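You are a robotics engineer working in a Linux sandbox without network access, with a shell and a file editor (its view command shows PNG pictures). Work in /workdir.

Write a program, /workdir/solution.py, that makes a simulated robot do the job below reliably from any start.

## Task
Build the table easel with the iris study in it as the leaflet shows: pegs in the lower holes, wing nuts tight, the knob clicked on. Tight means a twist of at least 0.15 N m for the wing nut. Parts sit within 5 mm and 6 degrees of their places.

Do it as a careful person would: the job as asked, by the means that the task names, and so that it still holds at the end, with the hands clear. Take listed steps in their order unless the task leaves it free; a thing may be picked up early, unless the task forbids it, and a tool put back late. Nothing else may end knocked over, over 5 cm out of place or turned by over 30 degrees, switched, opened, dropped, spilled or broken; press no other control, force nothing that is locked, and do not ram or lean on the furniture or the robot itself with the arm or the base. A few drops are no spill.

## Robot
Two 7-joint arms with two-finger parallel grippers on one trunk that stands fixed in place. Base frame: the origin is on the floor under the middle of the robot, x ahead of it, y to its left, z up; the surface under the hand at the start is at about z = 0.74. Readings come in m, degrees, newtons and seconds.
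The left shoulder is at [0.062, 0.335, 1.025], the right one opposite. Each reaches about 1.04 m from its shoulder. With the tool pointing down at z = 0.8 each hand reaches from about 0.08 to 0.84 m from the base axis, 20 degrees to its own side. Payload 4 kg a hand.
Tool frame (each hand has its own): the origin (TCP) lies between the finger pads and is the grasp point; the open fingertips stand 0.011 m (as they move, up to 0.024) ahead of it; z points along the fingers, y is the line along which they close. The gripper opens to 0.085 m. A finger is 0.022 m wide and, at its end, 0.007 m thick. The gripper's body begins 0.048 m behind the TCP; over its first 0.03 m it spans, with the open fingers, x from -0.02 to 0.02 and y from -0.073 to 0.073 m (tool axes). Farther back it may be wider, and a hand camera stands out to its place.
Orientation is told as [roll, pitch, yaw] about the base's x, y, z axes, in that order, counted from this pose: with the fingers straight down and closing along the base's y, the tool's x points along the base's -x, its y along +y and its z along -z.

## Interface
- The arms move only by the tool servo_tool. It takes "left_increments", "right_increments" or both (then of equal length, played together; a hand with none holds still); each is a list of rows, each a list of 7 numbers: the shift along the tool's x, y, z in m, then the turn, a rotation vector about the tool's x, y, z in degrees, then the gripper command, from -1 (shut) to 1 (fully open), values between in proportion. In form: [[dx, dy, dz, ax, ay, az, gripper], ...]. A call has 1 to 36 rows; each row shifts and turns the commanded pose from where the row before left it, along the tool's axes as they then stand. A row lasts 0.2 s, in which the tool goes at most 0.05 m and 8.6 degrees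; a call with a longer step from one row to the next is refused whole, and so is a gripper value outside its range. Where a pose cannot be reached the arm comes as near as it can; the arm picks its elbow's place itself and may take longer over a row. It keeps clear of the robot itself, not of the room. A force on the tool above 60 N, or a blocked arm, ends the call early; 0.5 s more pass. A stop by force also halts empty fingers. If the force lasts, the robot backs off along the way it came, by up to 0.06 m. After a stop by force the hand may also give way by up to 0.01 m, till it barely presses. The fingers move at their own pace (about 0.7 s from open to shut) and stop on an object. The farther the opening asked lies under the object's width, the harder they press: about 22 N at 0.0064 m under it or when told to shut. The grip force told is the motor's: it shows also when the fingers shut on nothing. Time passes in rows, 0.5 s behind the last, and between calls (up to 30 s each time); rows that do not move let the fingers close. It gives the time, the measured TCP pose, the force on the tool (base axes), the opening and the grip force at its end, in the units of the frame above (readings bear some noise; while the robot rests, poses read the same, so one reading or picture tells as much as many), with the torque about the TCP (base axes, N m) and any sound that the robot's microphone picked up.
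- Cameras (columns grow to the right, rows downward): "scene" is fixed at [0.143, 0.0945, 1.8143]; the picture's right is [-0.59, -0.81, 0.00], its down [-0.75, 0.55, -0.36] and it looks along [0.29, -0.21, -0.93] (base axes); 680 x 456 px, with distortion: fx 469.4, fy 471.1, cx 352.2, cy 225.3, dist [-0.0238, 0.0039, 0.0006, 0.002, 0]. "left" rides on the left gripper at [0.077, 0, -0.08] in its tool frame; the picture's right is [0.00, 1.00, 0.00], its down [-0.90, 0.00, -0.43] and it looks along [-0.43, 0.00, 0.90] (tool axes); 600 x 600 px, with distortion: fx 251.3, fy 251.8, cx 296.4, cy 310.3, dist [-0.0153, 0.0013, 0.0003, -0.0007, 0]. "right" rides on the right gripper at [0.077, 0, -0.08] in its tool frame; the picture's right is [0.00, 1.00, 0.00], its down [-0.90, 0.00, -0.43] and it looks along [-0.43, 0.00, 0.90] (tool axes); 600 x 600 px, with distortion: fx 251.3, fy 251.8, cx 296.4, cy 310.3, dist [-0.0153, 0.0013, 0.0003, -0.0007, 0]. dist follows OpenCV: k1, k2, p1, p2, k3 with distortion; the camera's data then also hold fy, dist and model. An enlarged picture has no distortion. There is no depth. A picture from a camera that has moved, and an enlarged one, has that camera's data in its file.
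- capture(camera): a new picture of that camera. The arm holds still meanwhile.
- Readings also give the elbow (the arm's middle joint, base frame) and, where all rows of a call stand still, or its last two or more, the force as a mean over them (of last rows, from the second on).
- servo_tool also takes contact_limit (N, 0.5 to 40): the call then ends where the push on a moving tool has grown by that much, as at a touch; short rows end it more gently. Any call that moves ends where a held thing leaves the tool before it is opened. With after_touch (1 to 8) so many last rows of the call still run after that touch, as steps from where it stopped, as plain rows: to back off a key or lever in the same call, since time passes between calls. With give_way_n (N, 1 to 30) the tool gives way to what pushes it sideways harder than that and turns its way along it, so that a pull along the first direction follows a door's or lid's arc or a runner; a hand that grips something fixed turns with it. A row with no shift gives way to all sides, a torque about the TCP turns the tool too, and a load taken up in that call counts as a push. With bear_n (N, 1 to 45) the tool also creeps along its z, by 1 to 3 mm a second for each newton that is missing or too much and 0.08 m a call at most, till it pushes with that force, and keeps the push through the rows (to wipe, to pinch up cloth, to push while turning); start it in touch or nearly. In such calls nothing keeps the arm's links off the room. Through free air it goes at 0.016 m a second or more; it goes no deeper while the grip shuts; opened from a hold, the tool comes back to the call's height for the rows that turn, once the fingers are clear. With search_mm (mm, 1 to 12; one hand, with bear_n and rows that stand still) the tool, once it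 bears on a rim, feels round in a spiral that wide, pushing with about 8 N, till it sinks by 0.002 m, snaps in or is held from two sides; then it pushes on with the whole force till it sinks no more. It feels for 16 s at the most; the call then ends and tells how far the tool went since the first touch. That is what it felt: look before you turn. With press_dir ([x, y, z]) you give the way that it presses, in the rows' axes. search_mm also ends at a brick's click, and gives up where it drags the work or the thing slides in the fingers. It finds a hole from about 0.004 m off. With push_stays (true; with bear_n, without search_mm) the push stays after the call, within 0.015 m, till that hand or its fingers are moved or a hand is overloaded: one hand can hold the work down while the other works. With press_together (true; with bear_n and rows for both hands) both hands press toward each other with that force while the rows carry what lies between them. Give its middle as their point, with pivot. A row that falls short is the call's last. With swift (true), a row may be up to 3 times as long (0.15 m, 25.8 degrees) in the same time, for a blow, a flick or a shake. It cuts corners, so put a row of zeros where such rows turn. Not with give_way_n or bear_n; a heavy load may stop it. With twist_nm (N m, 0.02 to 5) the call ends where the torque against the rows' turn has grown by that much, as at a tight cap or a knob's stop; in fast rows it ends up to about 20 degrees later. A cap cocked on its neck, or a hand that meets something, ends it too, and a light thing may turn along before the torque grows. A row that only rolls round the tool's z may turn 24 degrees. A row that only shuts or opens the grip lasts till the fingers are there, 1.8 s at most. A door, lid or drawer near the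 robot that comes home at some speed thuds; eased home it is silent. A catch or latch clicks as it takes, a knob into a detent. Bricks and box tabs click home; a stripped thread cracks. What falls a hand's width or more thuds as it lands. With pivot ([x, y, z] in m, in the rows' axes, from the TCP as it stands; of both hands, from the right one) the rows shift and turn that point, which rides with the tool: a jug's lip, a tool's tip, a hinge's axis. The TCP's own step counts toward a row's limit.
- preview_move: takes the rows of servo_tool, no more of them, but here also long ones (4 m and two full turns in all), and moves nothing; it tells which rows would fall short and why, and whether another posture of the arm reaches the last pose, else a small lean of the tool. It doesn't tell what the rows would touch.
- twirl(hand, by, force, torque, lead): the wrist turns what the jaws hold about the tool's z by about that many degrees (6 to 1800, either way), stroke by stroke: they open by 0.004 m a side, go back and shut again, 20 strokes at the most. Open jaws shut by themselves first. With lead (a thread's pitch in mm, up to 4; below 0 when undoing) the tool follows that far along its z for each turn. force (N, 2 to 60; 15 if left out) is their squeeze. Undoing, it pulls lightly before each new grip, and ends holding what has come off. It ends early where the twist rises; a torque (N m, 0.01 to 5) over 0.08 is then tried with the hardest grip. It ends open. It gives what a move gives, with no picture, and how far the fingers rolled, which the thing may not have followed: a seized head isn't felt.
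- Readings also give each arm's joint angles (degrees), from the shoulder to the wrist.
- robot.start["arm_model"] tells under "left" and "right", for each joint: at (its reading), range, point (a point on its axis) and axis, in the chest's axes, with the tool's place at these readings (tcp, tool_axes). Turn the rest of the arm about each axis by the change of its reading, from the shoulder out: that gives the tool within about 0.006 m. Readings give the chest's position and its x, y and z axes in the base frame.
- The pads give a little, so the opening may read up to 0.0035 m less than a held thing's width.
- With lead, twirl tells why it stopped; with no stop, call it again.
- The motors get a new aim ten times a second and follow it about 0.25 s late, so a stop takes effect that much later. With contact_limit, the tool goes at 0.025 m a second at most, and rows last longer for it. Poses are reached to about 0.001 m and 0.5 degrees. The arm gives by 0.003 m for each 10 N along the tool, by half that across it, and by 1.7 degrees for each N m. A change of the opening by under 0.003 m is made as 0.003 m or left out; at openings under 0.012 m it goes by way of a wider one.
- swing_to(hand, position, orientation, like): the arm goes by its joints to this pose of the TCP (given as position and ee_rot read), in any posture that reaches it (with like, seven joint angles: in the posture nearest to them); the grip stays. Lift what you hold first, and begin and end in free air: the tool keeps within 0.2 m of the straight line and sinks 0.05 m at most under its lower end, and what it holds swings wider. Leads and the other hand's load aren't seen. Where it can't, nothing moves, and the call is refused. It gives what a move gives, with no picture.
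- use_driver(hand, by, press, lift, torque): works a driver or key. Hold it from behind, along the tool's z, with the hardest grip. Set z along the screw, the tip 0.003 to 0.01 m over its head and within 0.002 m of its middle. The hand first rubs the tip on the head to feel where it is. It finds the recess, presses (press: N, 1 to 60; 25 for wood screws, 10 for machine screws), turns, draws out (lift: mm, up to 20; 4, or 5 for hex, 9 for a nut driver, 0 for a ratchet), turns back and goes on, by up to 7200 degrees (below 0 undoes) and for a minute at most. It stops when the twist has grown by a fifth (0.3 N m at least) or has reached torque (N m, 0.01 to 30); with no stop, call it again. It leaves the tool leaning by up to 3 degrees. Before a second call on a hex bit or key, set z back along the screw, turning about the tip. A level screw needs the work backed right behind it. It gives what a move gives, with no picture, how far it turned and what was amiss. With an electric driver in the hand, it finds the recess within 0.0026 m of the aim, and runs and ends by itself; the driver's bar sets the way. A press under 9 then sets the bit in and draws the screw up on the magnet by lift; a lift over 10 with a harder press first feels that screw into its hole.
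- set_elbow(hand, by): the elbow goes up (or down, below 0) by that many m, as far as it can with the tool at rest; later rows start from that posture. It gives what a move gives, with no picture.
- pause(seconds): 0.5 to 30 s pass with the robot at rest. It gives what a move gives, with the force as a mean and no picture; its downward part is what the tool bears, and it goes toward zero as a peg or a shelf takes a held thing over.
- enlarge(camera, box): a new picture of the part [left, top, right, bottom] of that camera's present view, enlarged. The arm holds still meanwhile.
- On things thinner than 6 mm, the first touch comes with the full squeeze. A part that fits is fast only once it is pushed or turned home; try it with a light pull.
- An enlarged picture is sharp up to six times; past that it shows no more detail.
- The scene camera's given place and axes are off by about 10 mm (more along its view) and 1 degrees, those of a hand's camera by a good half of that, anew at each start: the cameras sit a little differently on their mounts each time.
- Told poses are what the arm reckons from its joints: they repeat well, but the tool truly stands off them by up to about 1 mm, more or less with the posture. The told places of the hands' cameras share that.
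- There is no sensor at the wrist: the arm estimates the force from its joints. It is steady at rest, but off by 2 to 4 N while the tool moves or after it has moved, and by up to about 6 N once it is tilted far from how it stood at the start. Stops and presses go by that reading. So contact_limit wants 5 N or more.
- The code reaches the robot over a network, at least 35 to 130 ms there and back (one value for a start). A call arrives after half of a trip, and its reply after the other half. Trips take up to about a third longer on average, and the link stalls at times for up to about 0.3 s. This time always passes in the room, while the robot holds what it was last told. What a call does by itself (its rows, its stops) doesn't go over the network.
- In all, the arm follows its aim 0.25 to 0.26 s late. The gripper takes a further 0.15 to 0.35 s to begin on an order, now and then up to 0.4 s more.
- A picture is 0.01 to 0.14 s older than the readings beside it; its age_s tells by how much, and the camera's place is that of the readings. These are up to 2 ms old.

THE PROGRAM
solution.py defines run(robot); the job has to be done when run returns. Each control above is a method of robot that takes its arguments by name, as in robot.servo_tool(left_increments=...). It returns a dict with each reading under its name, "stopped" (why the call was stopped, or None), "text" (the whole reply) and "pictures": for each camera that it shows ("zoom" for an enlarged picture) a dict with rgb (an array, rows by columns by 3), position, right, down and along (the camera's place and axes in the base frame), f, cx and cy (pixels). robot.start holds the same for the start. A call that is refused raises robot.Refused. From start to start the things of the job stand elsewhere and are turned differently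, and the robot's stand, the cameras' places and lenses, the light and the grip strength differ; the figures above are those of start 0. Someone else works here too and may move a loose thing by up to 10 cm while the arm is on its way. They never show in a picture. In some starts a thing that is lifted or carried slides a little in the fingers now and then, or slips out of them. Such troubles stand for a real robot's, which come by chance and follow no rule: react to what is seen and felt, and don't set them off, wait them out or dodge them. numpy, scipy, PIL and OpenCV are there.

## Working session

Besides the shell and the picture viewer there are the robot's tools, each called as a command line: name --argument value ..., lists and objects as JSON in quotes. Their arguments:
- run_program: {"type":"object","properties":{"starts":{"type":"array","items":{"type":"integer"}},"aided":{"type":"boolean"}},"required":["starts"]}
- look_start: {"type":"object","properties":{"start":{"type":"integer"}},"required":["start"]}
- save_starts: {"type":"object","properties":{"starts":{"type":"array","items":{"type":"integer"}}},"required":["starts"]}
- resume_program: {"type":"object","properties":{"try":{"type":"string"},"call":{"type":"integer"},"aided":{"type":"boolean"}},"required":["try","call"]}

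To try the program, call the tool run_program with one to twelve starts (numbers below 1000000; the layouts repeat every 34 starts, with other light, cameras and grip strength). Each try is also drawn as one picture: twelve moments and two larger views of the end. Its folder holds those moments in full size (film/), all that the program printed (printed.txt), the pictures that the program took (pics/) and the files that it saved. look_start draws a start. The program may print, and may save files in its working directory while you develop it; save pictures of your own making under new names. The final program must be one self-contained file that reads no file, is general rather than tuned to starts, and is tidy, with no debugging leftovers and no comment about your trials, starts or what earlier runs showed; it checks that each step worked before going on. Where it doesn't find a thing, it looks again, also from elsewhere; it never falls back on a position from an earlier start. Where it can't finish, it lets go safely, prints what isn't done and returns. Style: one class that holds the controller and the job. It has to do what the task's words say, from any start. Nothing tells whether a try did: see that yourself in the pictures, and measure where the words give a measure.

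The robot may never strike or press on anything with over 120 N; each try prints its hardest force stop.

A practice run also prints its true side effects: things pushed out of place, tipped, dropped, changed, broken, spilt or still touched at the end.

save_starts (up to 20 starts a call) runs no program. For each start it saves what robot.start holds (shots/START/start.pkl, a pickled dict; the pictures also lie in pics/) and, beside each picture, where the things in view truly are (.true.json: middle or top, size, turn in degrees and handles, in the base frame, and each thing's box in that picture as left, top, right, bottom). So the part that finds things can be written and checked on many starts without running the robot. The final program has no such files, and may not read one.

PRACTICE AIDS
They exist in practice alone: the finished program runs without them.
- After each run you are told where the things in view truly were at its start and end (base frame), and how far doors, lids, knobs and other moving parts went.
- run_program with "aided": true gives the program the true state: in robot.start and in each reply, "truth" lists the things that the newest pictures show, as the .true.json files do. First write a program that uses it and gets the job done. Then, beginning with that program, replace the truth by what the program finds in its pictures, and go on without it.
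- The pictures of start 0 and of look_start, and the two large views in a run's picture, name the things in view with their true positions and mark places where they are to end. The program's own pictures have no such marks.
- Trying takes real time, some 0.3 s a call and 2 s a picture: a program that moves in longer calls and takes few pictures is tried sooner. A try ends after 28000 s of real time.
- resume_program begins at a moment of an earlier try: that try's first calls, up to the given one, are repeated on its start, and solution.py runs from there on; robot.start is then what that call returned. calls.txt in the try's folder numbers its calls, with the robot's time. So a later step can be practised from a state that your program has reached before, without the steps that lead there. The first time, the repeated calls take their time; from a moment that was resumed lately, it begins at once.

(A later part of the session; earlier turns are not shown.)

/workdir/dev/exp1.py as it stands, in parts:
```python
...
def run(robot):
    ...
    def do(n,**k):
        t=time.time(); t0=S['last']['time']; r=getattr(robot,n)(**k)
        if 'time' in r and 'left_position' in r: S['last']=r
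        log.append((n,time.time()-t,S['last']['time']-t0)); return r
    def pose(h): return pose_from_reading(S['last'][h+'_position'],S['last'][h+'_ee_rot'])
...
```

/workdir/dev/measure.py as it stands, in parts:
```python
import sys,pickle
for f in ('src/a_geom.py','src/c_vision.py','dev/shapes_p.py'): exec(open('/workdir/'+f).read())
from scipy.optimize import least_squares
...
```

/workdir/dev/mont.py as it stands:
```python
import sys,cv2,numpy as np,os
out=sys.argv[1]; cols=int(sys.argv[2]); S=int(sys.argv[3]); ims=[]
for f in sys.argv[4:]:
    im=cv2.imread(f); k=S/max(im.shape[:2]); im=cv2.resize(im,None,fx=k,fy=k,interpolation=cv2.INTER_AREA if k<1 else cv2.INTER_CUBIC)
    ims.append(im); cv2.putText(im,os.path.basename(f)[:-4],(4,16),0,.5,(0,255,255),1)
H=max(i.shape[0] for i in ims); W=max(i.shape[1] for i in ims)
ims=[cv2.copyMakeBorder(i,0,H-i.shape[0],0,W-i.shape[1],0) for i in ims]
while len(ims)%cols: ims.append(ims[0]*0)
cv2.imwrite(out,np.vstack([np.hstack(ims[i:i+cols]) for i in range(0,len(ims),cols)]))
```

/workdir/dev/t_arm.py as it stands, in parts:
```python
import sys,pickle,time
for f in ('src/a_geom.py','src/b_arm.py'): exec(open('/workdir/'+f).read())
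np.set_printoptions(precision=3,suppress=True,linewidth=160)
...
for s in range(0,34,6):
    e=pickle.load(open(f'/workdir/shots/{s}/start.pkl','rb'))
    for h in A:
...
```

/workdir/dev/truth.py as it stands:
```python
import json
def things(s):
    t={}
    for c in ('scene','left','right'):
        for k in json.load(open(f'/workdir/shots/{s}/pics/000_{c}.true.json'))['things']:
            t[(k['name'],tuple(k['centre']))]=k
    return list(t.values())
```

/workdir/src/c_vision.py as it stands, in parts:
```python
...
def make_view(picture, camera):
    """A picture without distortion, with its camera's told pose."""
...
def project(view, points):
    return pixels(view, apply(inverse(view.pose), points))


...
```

```bash
cd /workdir && ls start0 start0/pics runs/009_start2 runs/009_start2/pics pics shots/2 shots/2/pics && cat shots/2/pics/000_scene.true.json | head -c 3000; cat dev/plotlay.py
```

```text
pics:
f_clamp12a.png
f_clamp12b.png
f_foot2a.png
f_foot2b.png
f_foot5a.png
f_foot5b.png
f_knob16a.png
f_knob16b.png
f_ledge8a.png
f_ledge8b.png
f_mast10a.png
f_mast10b.png
f_nut14a.png
f_nut14b.png
f_nut15a.png
f_nut15b.png
f_peg4a.png
f_peg4b.png
f_peg7a.png
f_peg7b.png
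f_rail9a.png
f_rail9b.png
f_sole1a.png
f_sole1b.png
f_study11a.png
f_study11b.png
f_study11c.png
f_trough13a.png
f_trough13b.png
f_upright3a.png
f_upright3b.png
f_upright6a.png
f_upright6b.png
lay0.png
lay1.png
lay2.png
leaf0.png
leaf1.png
leaf2.png
m1.png
m2.png
m3.png
r1.png
r2.png
r3.png
r4.png
top0.png
top1.png

runs/009_start2:
calls.txt
film
film.png
pics
pics.pkl
printed.txt
solution.py

runs/009_start2/pics:
000_left.json
000_left.png
000_right.json
000_right.png
000_scene.json
000_scene.png
005_scene.json
005_scene.png
006_left.json
006_left.png
007_right.json
007_right.png
008_zoom.json
008_zoom.png
009_zoom.json
009_zoom.png
010_zoom.json
010_zoom.png
011_zoom.json
011_zoom.png
014_zoom.json
014_zoom.png
016_zoom.json
016_zoom.png
019_zoom.json
019_zoom.png
022_zoom.json
022_zoom.png
055_zoom.json
055_zoom.png
058_zoom.json
058_zoom.png
061_zoom.json
061_zoom.png
064_zoom.json
064_zoom.png

shots/2:
pics
start.pkl

shots/2/pics:
000_left.json
000_left.png
000_left.true.json
000_right.json
000_right.png
000_right.true.json
000_scene.json
000_scene.png
000_scene.true.json

start0:
pics

start0/pics:
000_left.json
000_left.png
000_right.json
000_right.png
000_scene.json
000_scene.png
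{"time_s": 0.0, "things": [{"name": "weighted easel sole", "centre": [0.712, -0.092, 0.754], "size": [0.21, 0.05, 0.028], "yaw": -121.0, "tilt": 0, "foot_top_z": [0.74, 0.768], "box": [367, 181, 449, 282]}, {"name": "easel foot", "centre": [0.528, 0.019, 0.766], "size": [0.03, 0.16, 0.052], "yaw": -47.0, "tilt": 0, "foot_top_z": [0.74, 0.792], "box": [285, 142, 356, 202]}, {"name": "easel upright", "centre": [0.504, 0.063, 0.749], "size": [0.018, 0.018, 0.201], "yaw": -45.0, "tilt": 90, "foot_top_z": [0.74, 0.758], "box": [271, 122, 349, 186]}, {"name": "ledge peg", "centre": [0.53, -0.042, 0.747], "size": [0.014, 0.014, 0.037], "yaw": -52.0, "tilt": 90, "foot_top_z": [0.738, 0.755], "box": [310, 195, 327, 209]}, {"name": "easel foot", "centre": [0.773, -0.174, 0.766], "size": [0.03, 0.16, 0.052], "yaw": -38.0, "tilt": 0, "foot_top_z": [0.74, 0.792], "box": [403, 239, 469, 311]}, {"name": "easel upright", "centre": [0.829, -0.239, 0.749], "size": [0.018, 0.018, 0.201], "yaw": -57.0, "tilt": 90, "foot_top_z": [0.74, 0.758], "box": [416, 284, 509, 340]}, {"name": "ledge peg", "centre": [0.617, -0.213, 0.747], "size": [0.014, 0.014, 0.037], "yaw": -57.0, "tilt": 90, "foot_top_z": [0.738, 0.755], "box": [345, 282, 364, 295]}, {"name": "picture ledge", "centre": [0.94, -0.314, 0.748], "size": [0.19, 0.058, 0.016], "yaw": -177.0, "tilt": 0, "foot_top_z": [0.74, 0.756], "box": [471, 338, 576, 373]}, {"name": "top rail", "centre": [0.711, -0.378, 0.746], "size": [0.176, 0.029, 0.012], "yaw": -39.0, "tilt": 0, "foot_top_z": [0.74, 0.752], "box": [359, 341, 439, 421]}, {"name": "easel mast", "centre": [0.417, 0.027, 0.752], "size": [0.024, 0.01, 0.257], "yaw": -134.0, "tilt": 90, "foot_top_z": [0.74, 0.764], "box": [220, 125, 316, 204]}, {"name": "iris study", "centre": [0.68, 0.068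, 0.819], "size": [0.1, 0.012, 0.147], "yaw": -29.0, "tilt": 0, "foot_top_z": [0.746, 0.893], "box": [374, 108, 427, 171]}, {"name": "picture clamp", "centre": [0.599, -0.001, 0.749], "size": [0.052, 0.047, 0.018], "yaw": -50.0, "tilt": 0, "foot_top_z": [0.74, 0.758], "box": [338, 167, 371, 201]}, {"name": "brush trough", "centre": [0.427, 0.101, 0.748], "size": [0.176, 0.034, 0.016], "yaw": 46.0, "tilt": 0, "foot_top_z": [0.74, 0.756], "box": [238, 101, 314, 166]}, {"name": "wing nut", "centre": [0.575, -0.155, 0.746], "size": [0.034, 0.013, 0.018], "yaw": 149.0, "tilt": 90, "foot_top_z": [0.74, 0.753], "box": [330, 249, 345, 263]}, {"name": "wing nut", "centre": [0.862, -0.07, 0.746], "size": [0.034, 0.013, 0.018], "yaw": 133.0, "tilt": 90, "foot_top_z": [0.74, 0.753], "box": [477, 218, 491, 233]}, {"name": "mast knob", "centre": [0.529, -0.242, 0.748], "size": [0.022, 0.022, 0.016], "yaw": -17.0, "tilt": 0, "foot_top_z": [0.74, 0.756], "box": [302, 293, 314, 306]}]}import sys; sys.path.insert(0,'/workdir/dev')
from base import *
from truth import *
def rect(k):
    a=np.radians(k['yaw']); s=k['size']
    if k['tilt']==0: hx,hy=s[0]/2,s[1]/2
    elif 'mast' in k['name']: hx,hy=s[2]/2,s[1]/2
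    else: hx,hy=s[0]/2,s[2]/2
    u=np.array([np.cos(a),np.sin(a)]);v=np.array([-u[1],u[0]]);c=np.array(k['centre'][:2])
    return np.array([c+i*hx*u+j*hy*v for i,j in((1,1),(1,-1),(-1,-1),(-1,1))]),c,u,v
if __name__=='__main__':
    ims=[]
    S=330
    for s in range(34):
        im=np.full((330,400,3),255,np.uint8)
        f=lambda p:np.stack([180-p[...,1]*S,385-p[...,0]*S],-1).astype(np.int32)
        for x in (.2,.4,.6,.8,1.): cv2.line(im,tuple(f(np.array([x,-1]))),tuple(f(np.array([x,1]))),(220,220,220))
        for y in (-.6,-.4,-.2,0,.2,.4): cv2.line(im,tuple(f(np.array([0,y]))),tuple(f(np.array([2,y]))),(220,220,220) if y else (150,150,150))
        for k in things(s):
            r,c,u,v=rect(k)
            col={'weighted easel sole':(0,0,0),'easel foot':(0,0,255),'easel upright':(0,160,0),'ledge peg':(255,0,0),'picture ledge':(0,150,200),'top rail':(200,150,0),'easel mast':(100,100,0),'iris study':(255,0,255),'picture clamp':(0,100,100),'brush trough':(128,0,128),'wing nut':(0,200,255),'mast knob':(50,50,50)}[k['name']]
            cv2.fillPoly(im,[f(r)],col)
        cv2.putText(im,str(s),(5,25),0,.8,(0,0,0),2); cv2.rectangle(im,(0,0),(399,329),(0,0,0))
        ims.append(im)
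    ims+= [ims[0]*0+255]*6
    for k in range(2):
        a=ims[20*k:20*k+20]
        cv2.imwrite(f'/workdir/pics/top{k}.png',np.vstack([np.hstack(a[4*i:4*i+4]) for i in range(5)]))
```

View /workdir/start0/pics/000_scene.png

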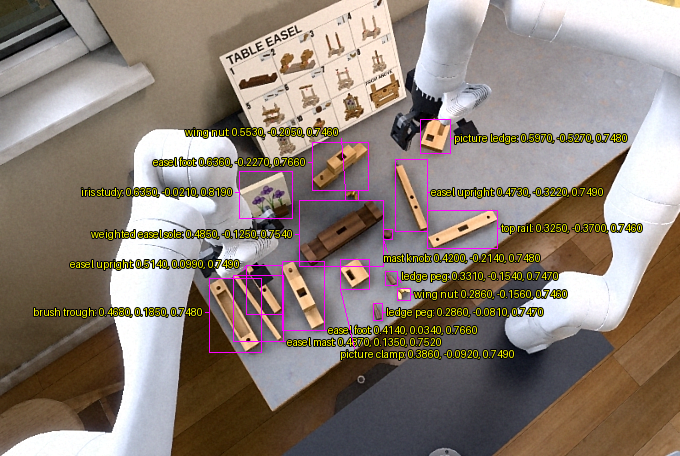

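View /workdir/pics/top0.png

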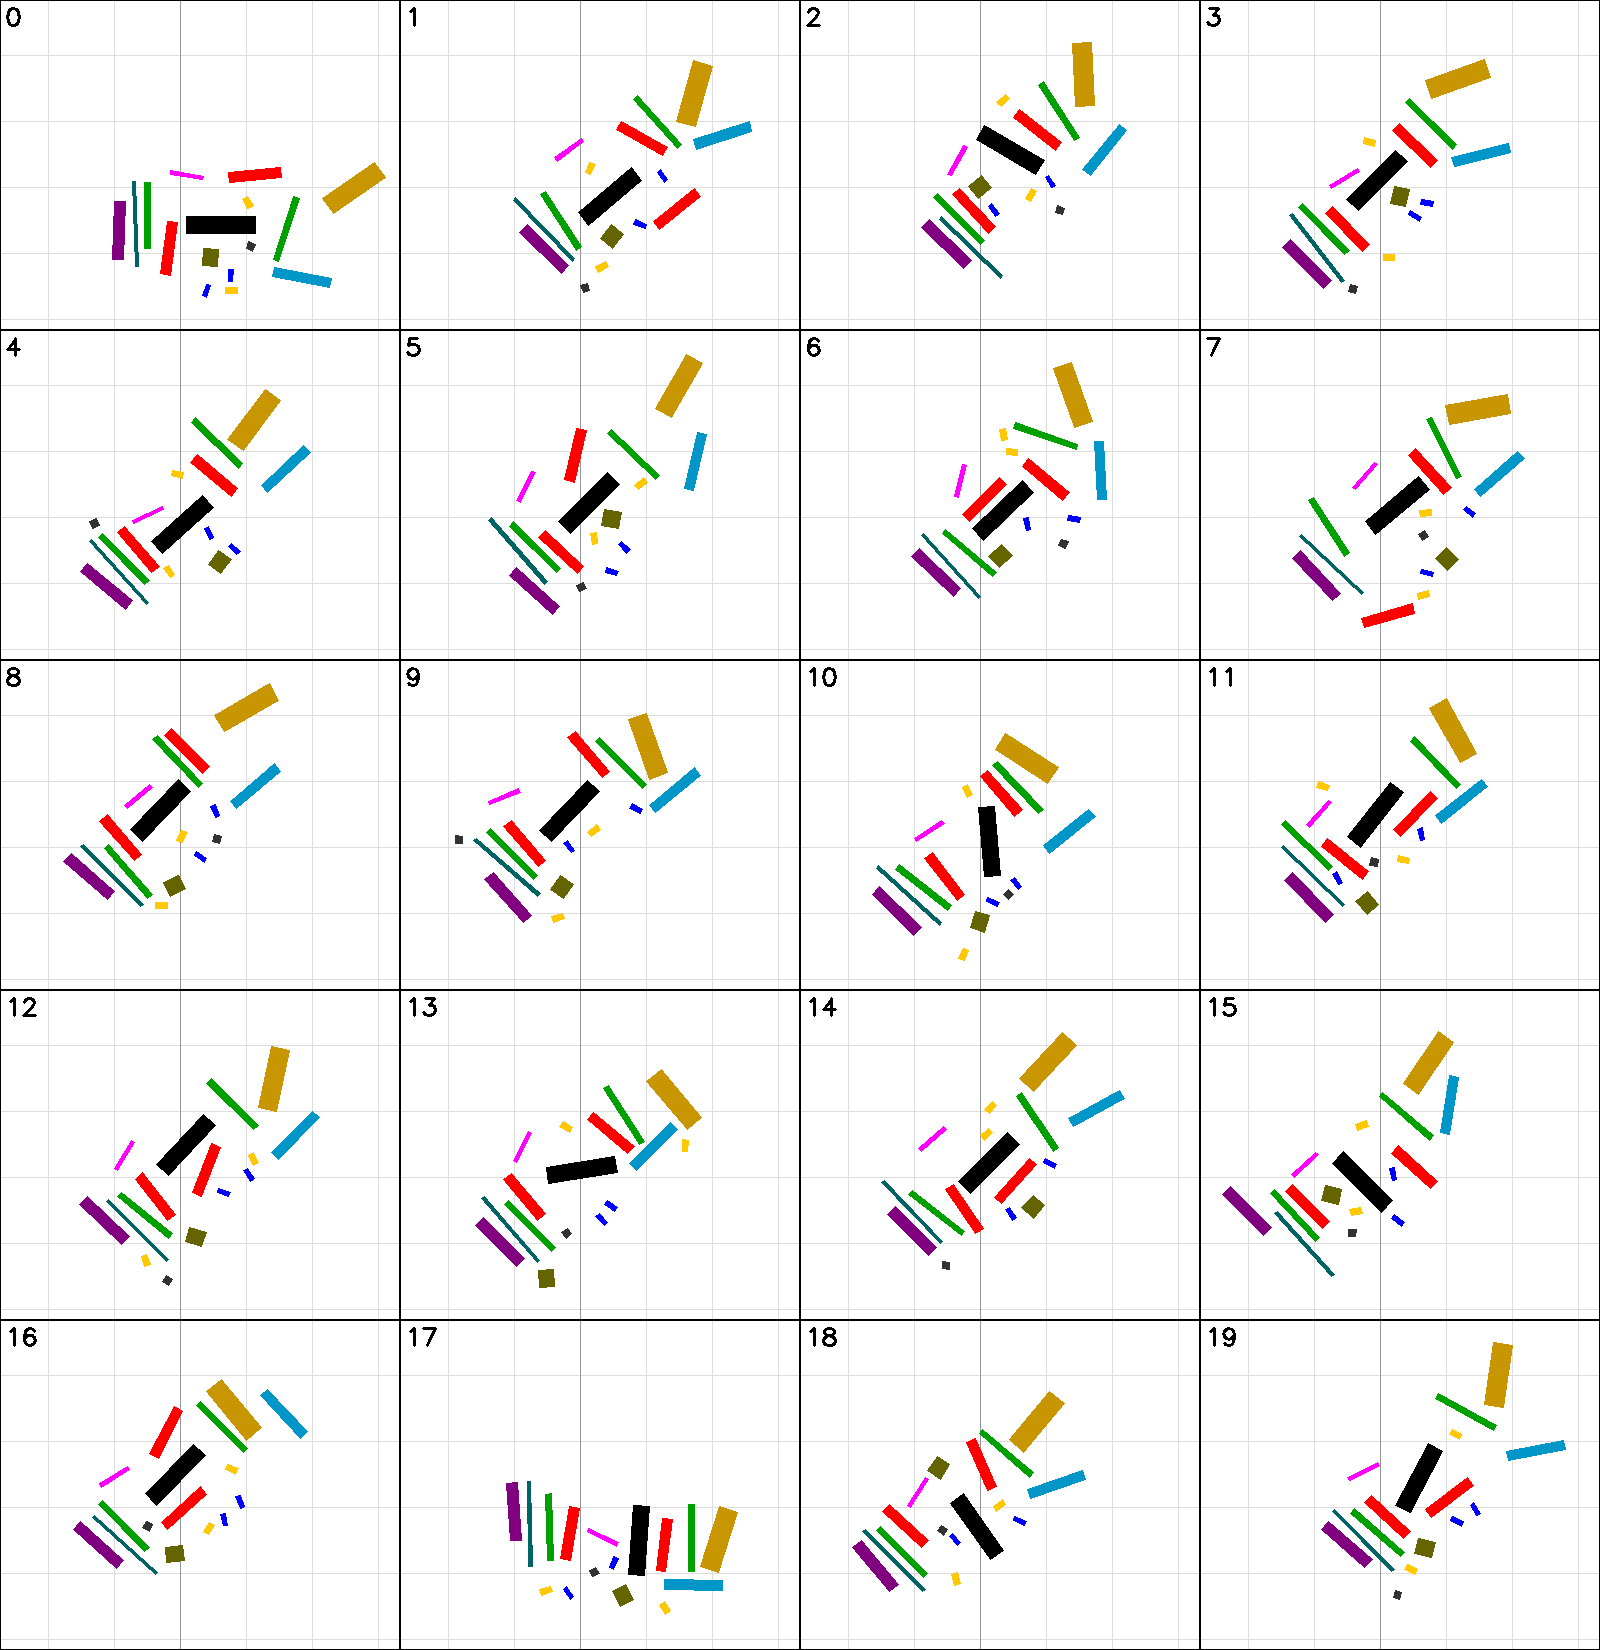

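View /workdir/pics/leaf1.png

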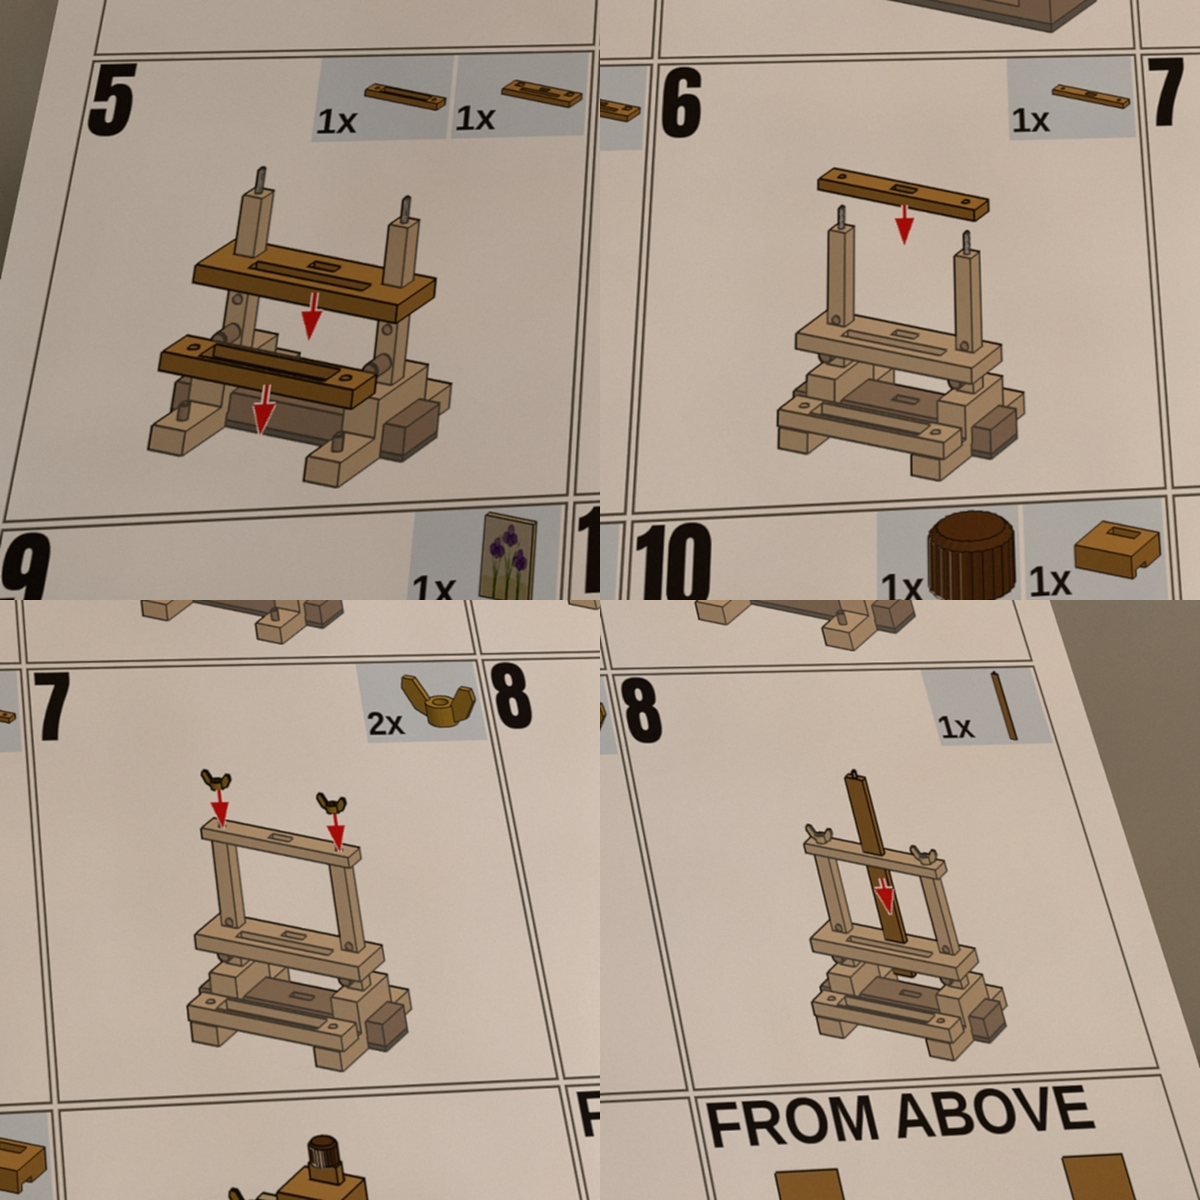

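```bash
cd /workdir && python3 dev/mont.py pics/m1.png 2 680 runs/009_start{2,17,18,33}/pics/005_scene.png && python3 dev/mont.py pics/m2.png 4 400 runs/009_start{2,33}/pics/{006_left,007_right,014_zoom,016_zoom}.png runs/009_start18/pics/0{08,09,10,11}_zoom.png
```

```text
(no output)
```

View /workdir/pics/m1.png

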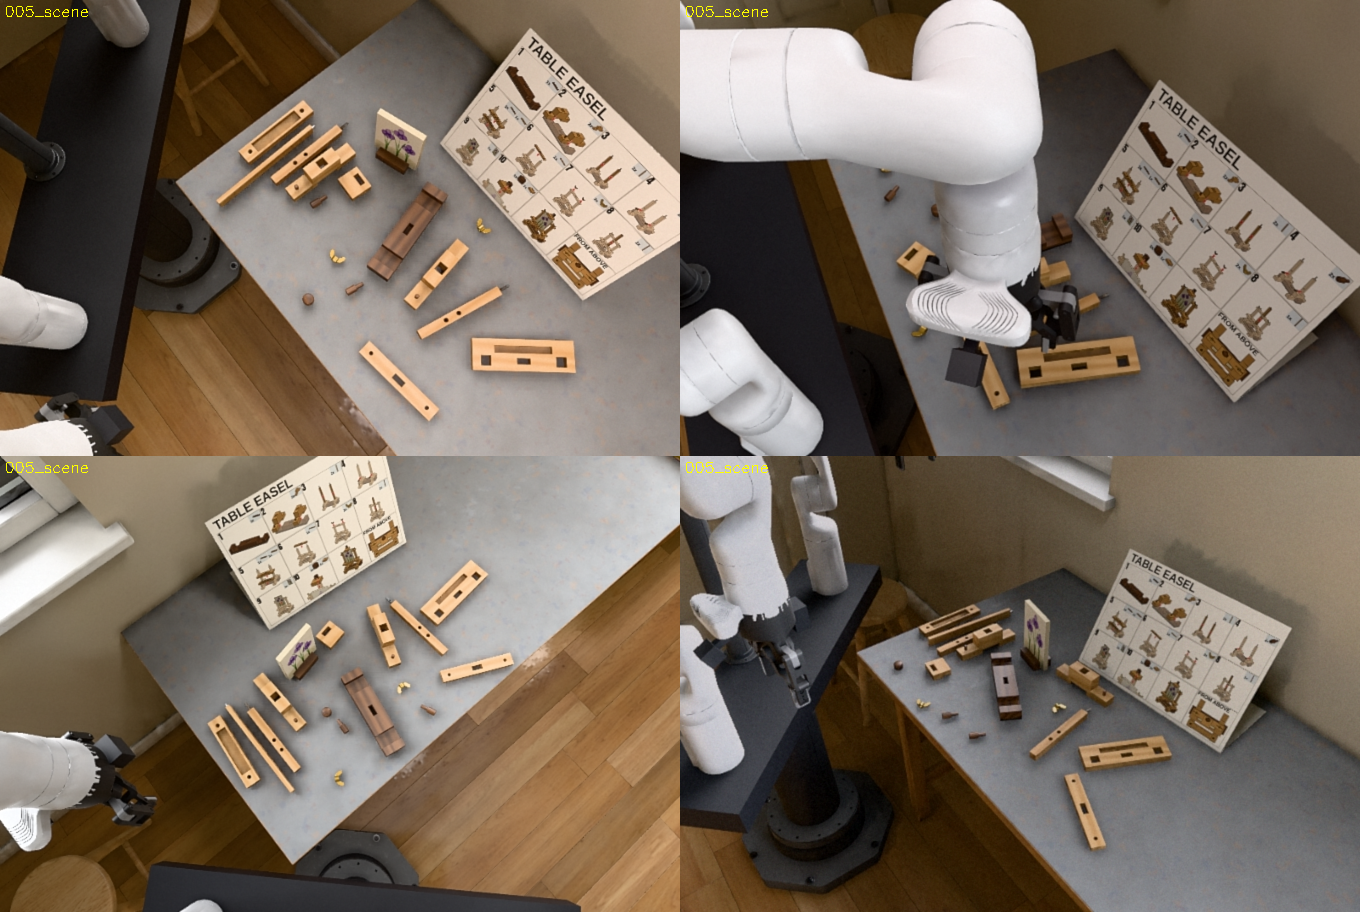

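View /workdir/pics/m2.png

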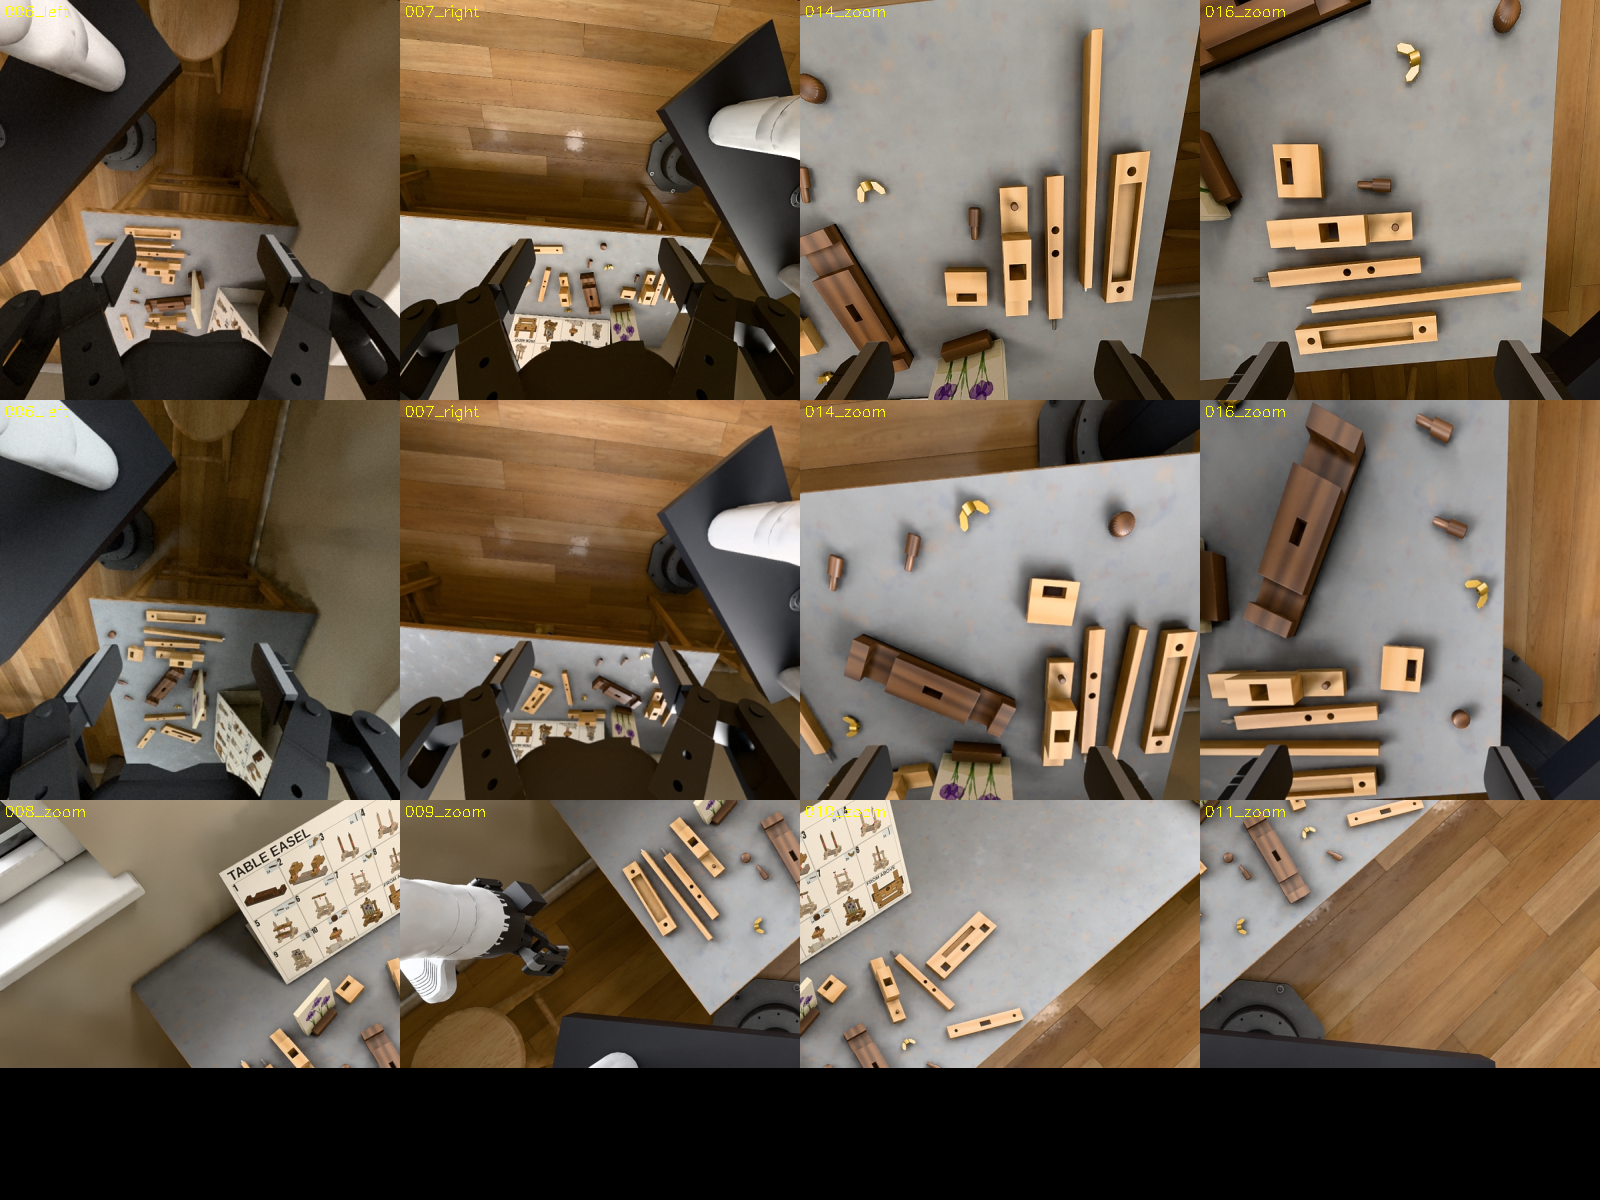

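```bash
cd /workdir && cat > dev/exp2.py <<'EOF'
import sys,pickle,glob
for f in ('src/a_geom.py','src/b_arm.py','src/c_vision.py'): exec(open('/workdir/'+f).read())
ims=[]
for s in range(36):
    st=pickle.load(open(f'/workdir/shots/{s}/start.pkl','rb'))
    v=make_view(st['pictures']['scene'],'scene')
    xs=np.arange(1.4,0,-.005); ys=np.arange(.7,-.9,-.005)
    P=np.stack(np.meshgrid(xs,ys,indexing='ij')+(np.full((len(xs),len(ys)),.74),),-1)
    uv=project(v,P).astype(np.float32)
    im=cv2.remap(v.image[:,:,::-1],uv[...,0],uv[...,1],cv2.INTER_LINEAR)
    cv2.putText(im,str(s),(5,20),0,.7,(0,255,255),2); ims.append(im)
    print(s,np.round(v.pose[:3,3],2),round(v.f),np.round(st['left_position'],2),np.round(st['right_position'],2),np.round(st['left_joint angles']),np.round(st['right_joint angles']))
cv2.imwrite('/workdir/pics/m1.png',np.vstack([np.hstack(ims[i:i+6]) for i in range(0,36,6)]))
EOF
python3 dev/exp2.py
```

```text
0 [0.14 0.09 1.81] 469 [0.45 0.09 1.05] [ 0.46 -0.3   1.07] [ 17.  23. -23.  79.   8.  80. 141.] [-45.  33. -84.  86.  33.  90. 142.]
1 [ 0.46 -0.21  1.8 ] 422 [0.52 0.16 1.  ] [ 0.57 -0.39  1.  ] [ -3.  32. -41.  79.  21.  76. 142.] [  26.   41.   64.   76.  -36.   84. -145.]
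2 [ 0.64 -0.38  1.8 ] 547 [0.51 0.18 1.01] [ 0.48 -0.26  1.09] [-11.  33. -49.  80.  25.  78. 141.] [-32.  28. -68.  80.  26.  89. 146.]
3 [ 0.14 -0.13  2.14] 610 [0.48 0.25 1.  ] [ 0.52 -0.16  0.99] [-30.  32. -65.  91.  30.  76. 142.] [ -5.  34. -44.  81.  24.  74. 140.]
4 [ 0.53 -0.18  1.8 ] 572 [0.49 0.24 1.04] [ 0.43 -0.17  1.06] [-18.  24. -44.  85.  17.  78. 153.] [-14.  20. -53.  87.  16.  81. 141.]
5 [ 0.17 -0.13  2.14] 594 [0.41 0.2  1.08] [ 0.51 -0.19  1.05] [-33.  26. -79.  89.  25.  86. 133.] [-15.  32. -56.  76.  26.  85. 141.]
6 [ 0.62 -0.59  2.12] 610 [0.52 0.17 1.01] [ 0.48 -0.25  0.99] [ -2.  30. -34.  79.  17.  76. 147.] [-21.  28. -48.  92.  22.  70. 149.]
7 [ 0.63 -0.4   1.84] 541 [0.44 0.12 1.06] [ 0.41 -0.21  1.08] [  5.  21. -35.  82.  12.  80. 140.] [-29.  17. -63.  89.  15.  83. 145.]
8 [ 0.46 -0.09  1.83] 544 [0.46 0.29 1.03] [ 0.44 -0.13  1.05] [-16.  16. -29.  93.   8.  73. 166.] [  1.  21. -38.  84.  13.  79. 140.]
9 [ 0.54 -0.04  1.8 ] 414 [0.52 0.36 1.05] [ 0.52 -0.15  1.03] [  23.   23.   40.   82.  -15.   80. -163.] [ -1.  31. -39.  75.  19.  80. 144.]
10 [0.25 0.08 1.76] 474 [0.48 0.25 1.  ] [ 0.52 -0.17  0.99] [-30.  35. -69.  90.  33.  78. 138.] [ -9.  34. -48.  81.  25.  76. 140.]
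11 [ 0.7  -0.52  2.08] 610 [0.49 0.23 0.99] [ 0.44 -0.12  1.04] [-22.  33. -58.  89.  29.  74. 140.] [  5.  22. -34.  84.  12.  78. 140.]
12 [ 0.6  -0.49  1.74] 525 [0.43 0.15 1.06] [ 0.52 -0.17  1.04] [  1.  18. -33.  86.  10.  80. 145.] [ -6.  30. -42.  75.  20.  83. 145.]
13 [ 0.33 -0.06  1.8 ] 451 [0.49 0.23 1.03] [ 0.53 -0.12  1.02] [-17.  27. -48.  84.  20.  78. 148.] [  5.  34. -35.  72.  19.  80. 142.]
14 [ 0.41 -0.56  2.1 ] 610 [0.5  0.21 1.05] [ 0.52 -0.17  1.01] [-16.  29. -52.  78.  23.  83. 145.] [ -8.  32. -46.  79.  23.  78. 142.]
15 [ 0.6  -0.29  1.87] 504 [0.55 0.4  1.03] [ 0.45 -0.08  1.09] [  23.   34.   56.   75.  -27.   85. -150.] [ 19.  22. -21.  72.   8.  87. 141.]
16 [0.36 0.   1.78] 410 [0.47 0.27 1.08] [ 0.44 -0.13  1.07] [137. -44.  80.  86.  45. 100. 128.] [  1.  21. -40.  81.  14.  82. 140.]
17 [ 0.29 -0.71  1.66] 600 [0.5  0.21 1.  ] [ 0.43 -0.15  1.08] [-23.  39. -70.  84.  37.  82. 132.] [ -5.  18. -42.  82.  12.  84. 143.]
18 [0.35 0.04 1.76] 442 [0.46 0.29 1.09] [ 0.53 -0.12  1.  ] [133. -44.  78.  87.  43. 100. 130.] [  8.  33. -29.  73.  16.  77. 144.]
19 [ 0.47 -0.29  1.84] 465 [0.46 0.06 1.  ] [ 0.49 -0.39  1.  ] [ 21.  26. -20.  82.   9.  73. 138.] [  34.   30.   65.   92.  -27.   76. -145.]
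20 [0.35 0.01 1.8 ] 442 [0.43 0.34 1.06] [ 0.44 -0.12  1.06] [121. -43.  76.  96.  41.  95. 134.] [  4.  22. -37.  81.  13.  82. 139.]
21 [ 0.43 -0.18  1.77] 383 [0.52 0.16 0.99] [ 0.47 -0.28  1.08] [ -3.  33. -40.  80.  22.  75. 142.] [-38.  30. -75.  83.  29.  88. 145.]
22 [ 0.46 -0.19  1.8 ] 427 [0.51 0.18 0.98] [ 0.55 -0.31  0.99] [ -8.  32. -42.  84.  22.  73. 143.] [-32.  42. -66.  81.  38.  81. 146.]
23 [ 0.48 -0.22  1.82] 521 [0.51 0.19 0.98] [ 0.53 -0.23  0.99] [-16.  36. -56.  85.  30.  75. 137.] [-18.  35. -52.  82.  28.  77. 144.]
24 [ 0.53 -0.28  1.82] 541 [0.42 0.18 1.06] [ 0.48 -0.25  1.07] [ -8.  15. -39.  89.  10.  79. 148.] [-29.  30. -67.  81.  27.  87. 144.]
25 [ 0.7  -0.42  1.75] 462 [0.41 0.21 1.08] [ 0.5  -0.22  1.  ] [-36.  27. -84.  89.  27.  88. 132.] [-18.  31. -51.  87.  24.  74. 144.]
26 [ 0.74 -0.51  1.78] 500 [0.52 0.15 0.99] [ 0.47 -0.28  1.01] [ -1.  32. -36.  79.  19.  75. 144.] [-39.  39. -82.  92.  39.  83. 134.]
27 [ 0.38 -0.03  1.74] 418 [0.52 0.15 0.99] [ 0.53 -0.35  1.01] [ -0.  32. -36.  79.  19.  75. 144.] [  32.   31.   57.   84.  -27.   79. -154.]
28 [ 0.61 -0.24  1.8 ] 495 [0.47 0.27 1.07] [ 0.43 -0.16  1.07] [-38.  39. -87.  84.  38.  93. 134.] [ -6.  18. -41.  86.  12.  81. 144.]
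29 [0.3  0.01 1.81] 439 [0.49 0.32 1.  ] [ 0.53 -0.11  0.99] [-23.  22. -35.  91.  14.  70. 166.] [  6.  35. -33.  74.  19.  76. 141.]
30 [ 0.39 -0.06  1.85] 498 [0.54 0.35 1.02] [ 0.47 -0.57  1.08] [  32.   32.   59.   81.  -27.   82. -153.] [  -9.   24.   36.   73.  -14.   87. -137.]
31 [ 0.52 -0.17  1.86] 548 [0.57 0.33 1.  ] [ 0.46 -0.06  1.02] [-35.  50. -79.  75.  49.  91. 144.] [ 23.  25. -17.  79.   7.  76. 140.]
32 [0.09 0.16 2.1 ] 610 [0.45 0.08 1.03] [ 0.48 -0.26  1.  ] [ 14.  25. -27.  80.  11.  78. 138.] [-27.  27. -54.  93.  23.  72. 149.]
33 [ 0.78 -1.1   1.72] 610 [0.43 0.16 1.06] [ 0.43 -0.16  1.06] [  2.  16. -29.  87.   8.  79. 148.] [ -6.  19. -42.  87.  13.  80. 143.]
34 [0.26 0.02 1.86] 433 [0.52 0.15 1.02] [ 0.48 -0.25  1.04] [ -1.  32. -40.  75.  20.  79. 142.] [-32.  33. -72.  86.  32.  84. 140.]
35 [ 0.56 -0.36  1.79] 568 [0.53 0.14 0.98] [ 0.44 -0.31  1.09] [  0.  34. -38.  78.  21.  74. 141.] [-49.  28. -81.  86.  28.  89. 148.]
```

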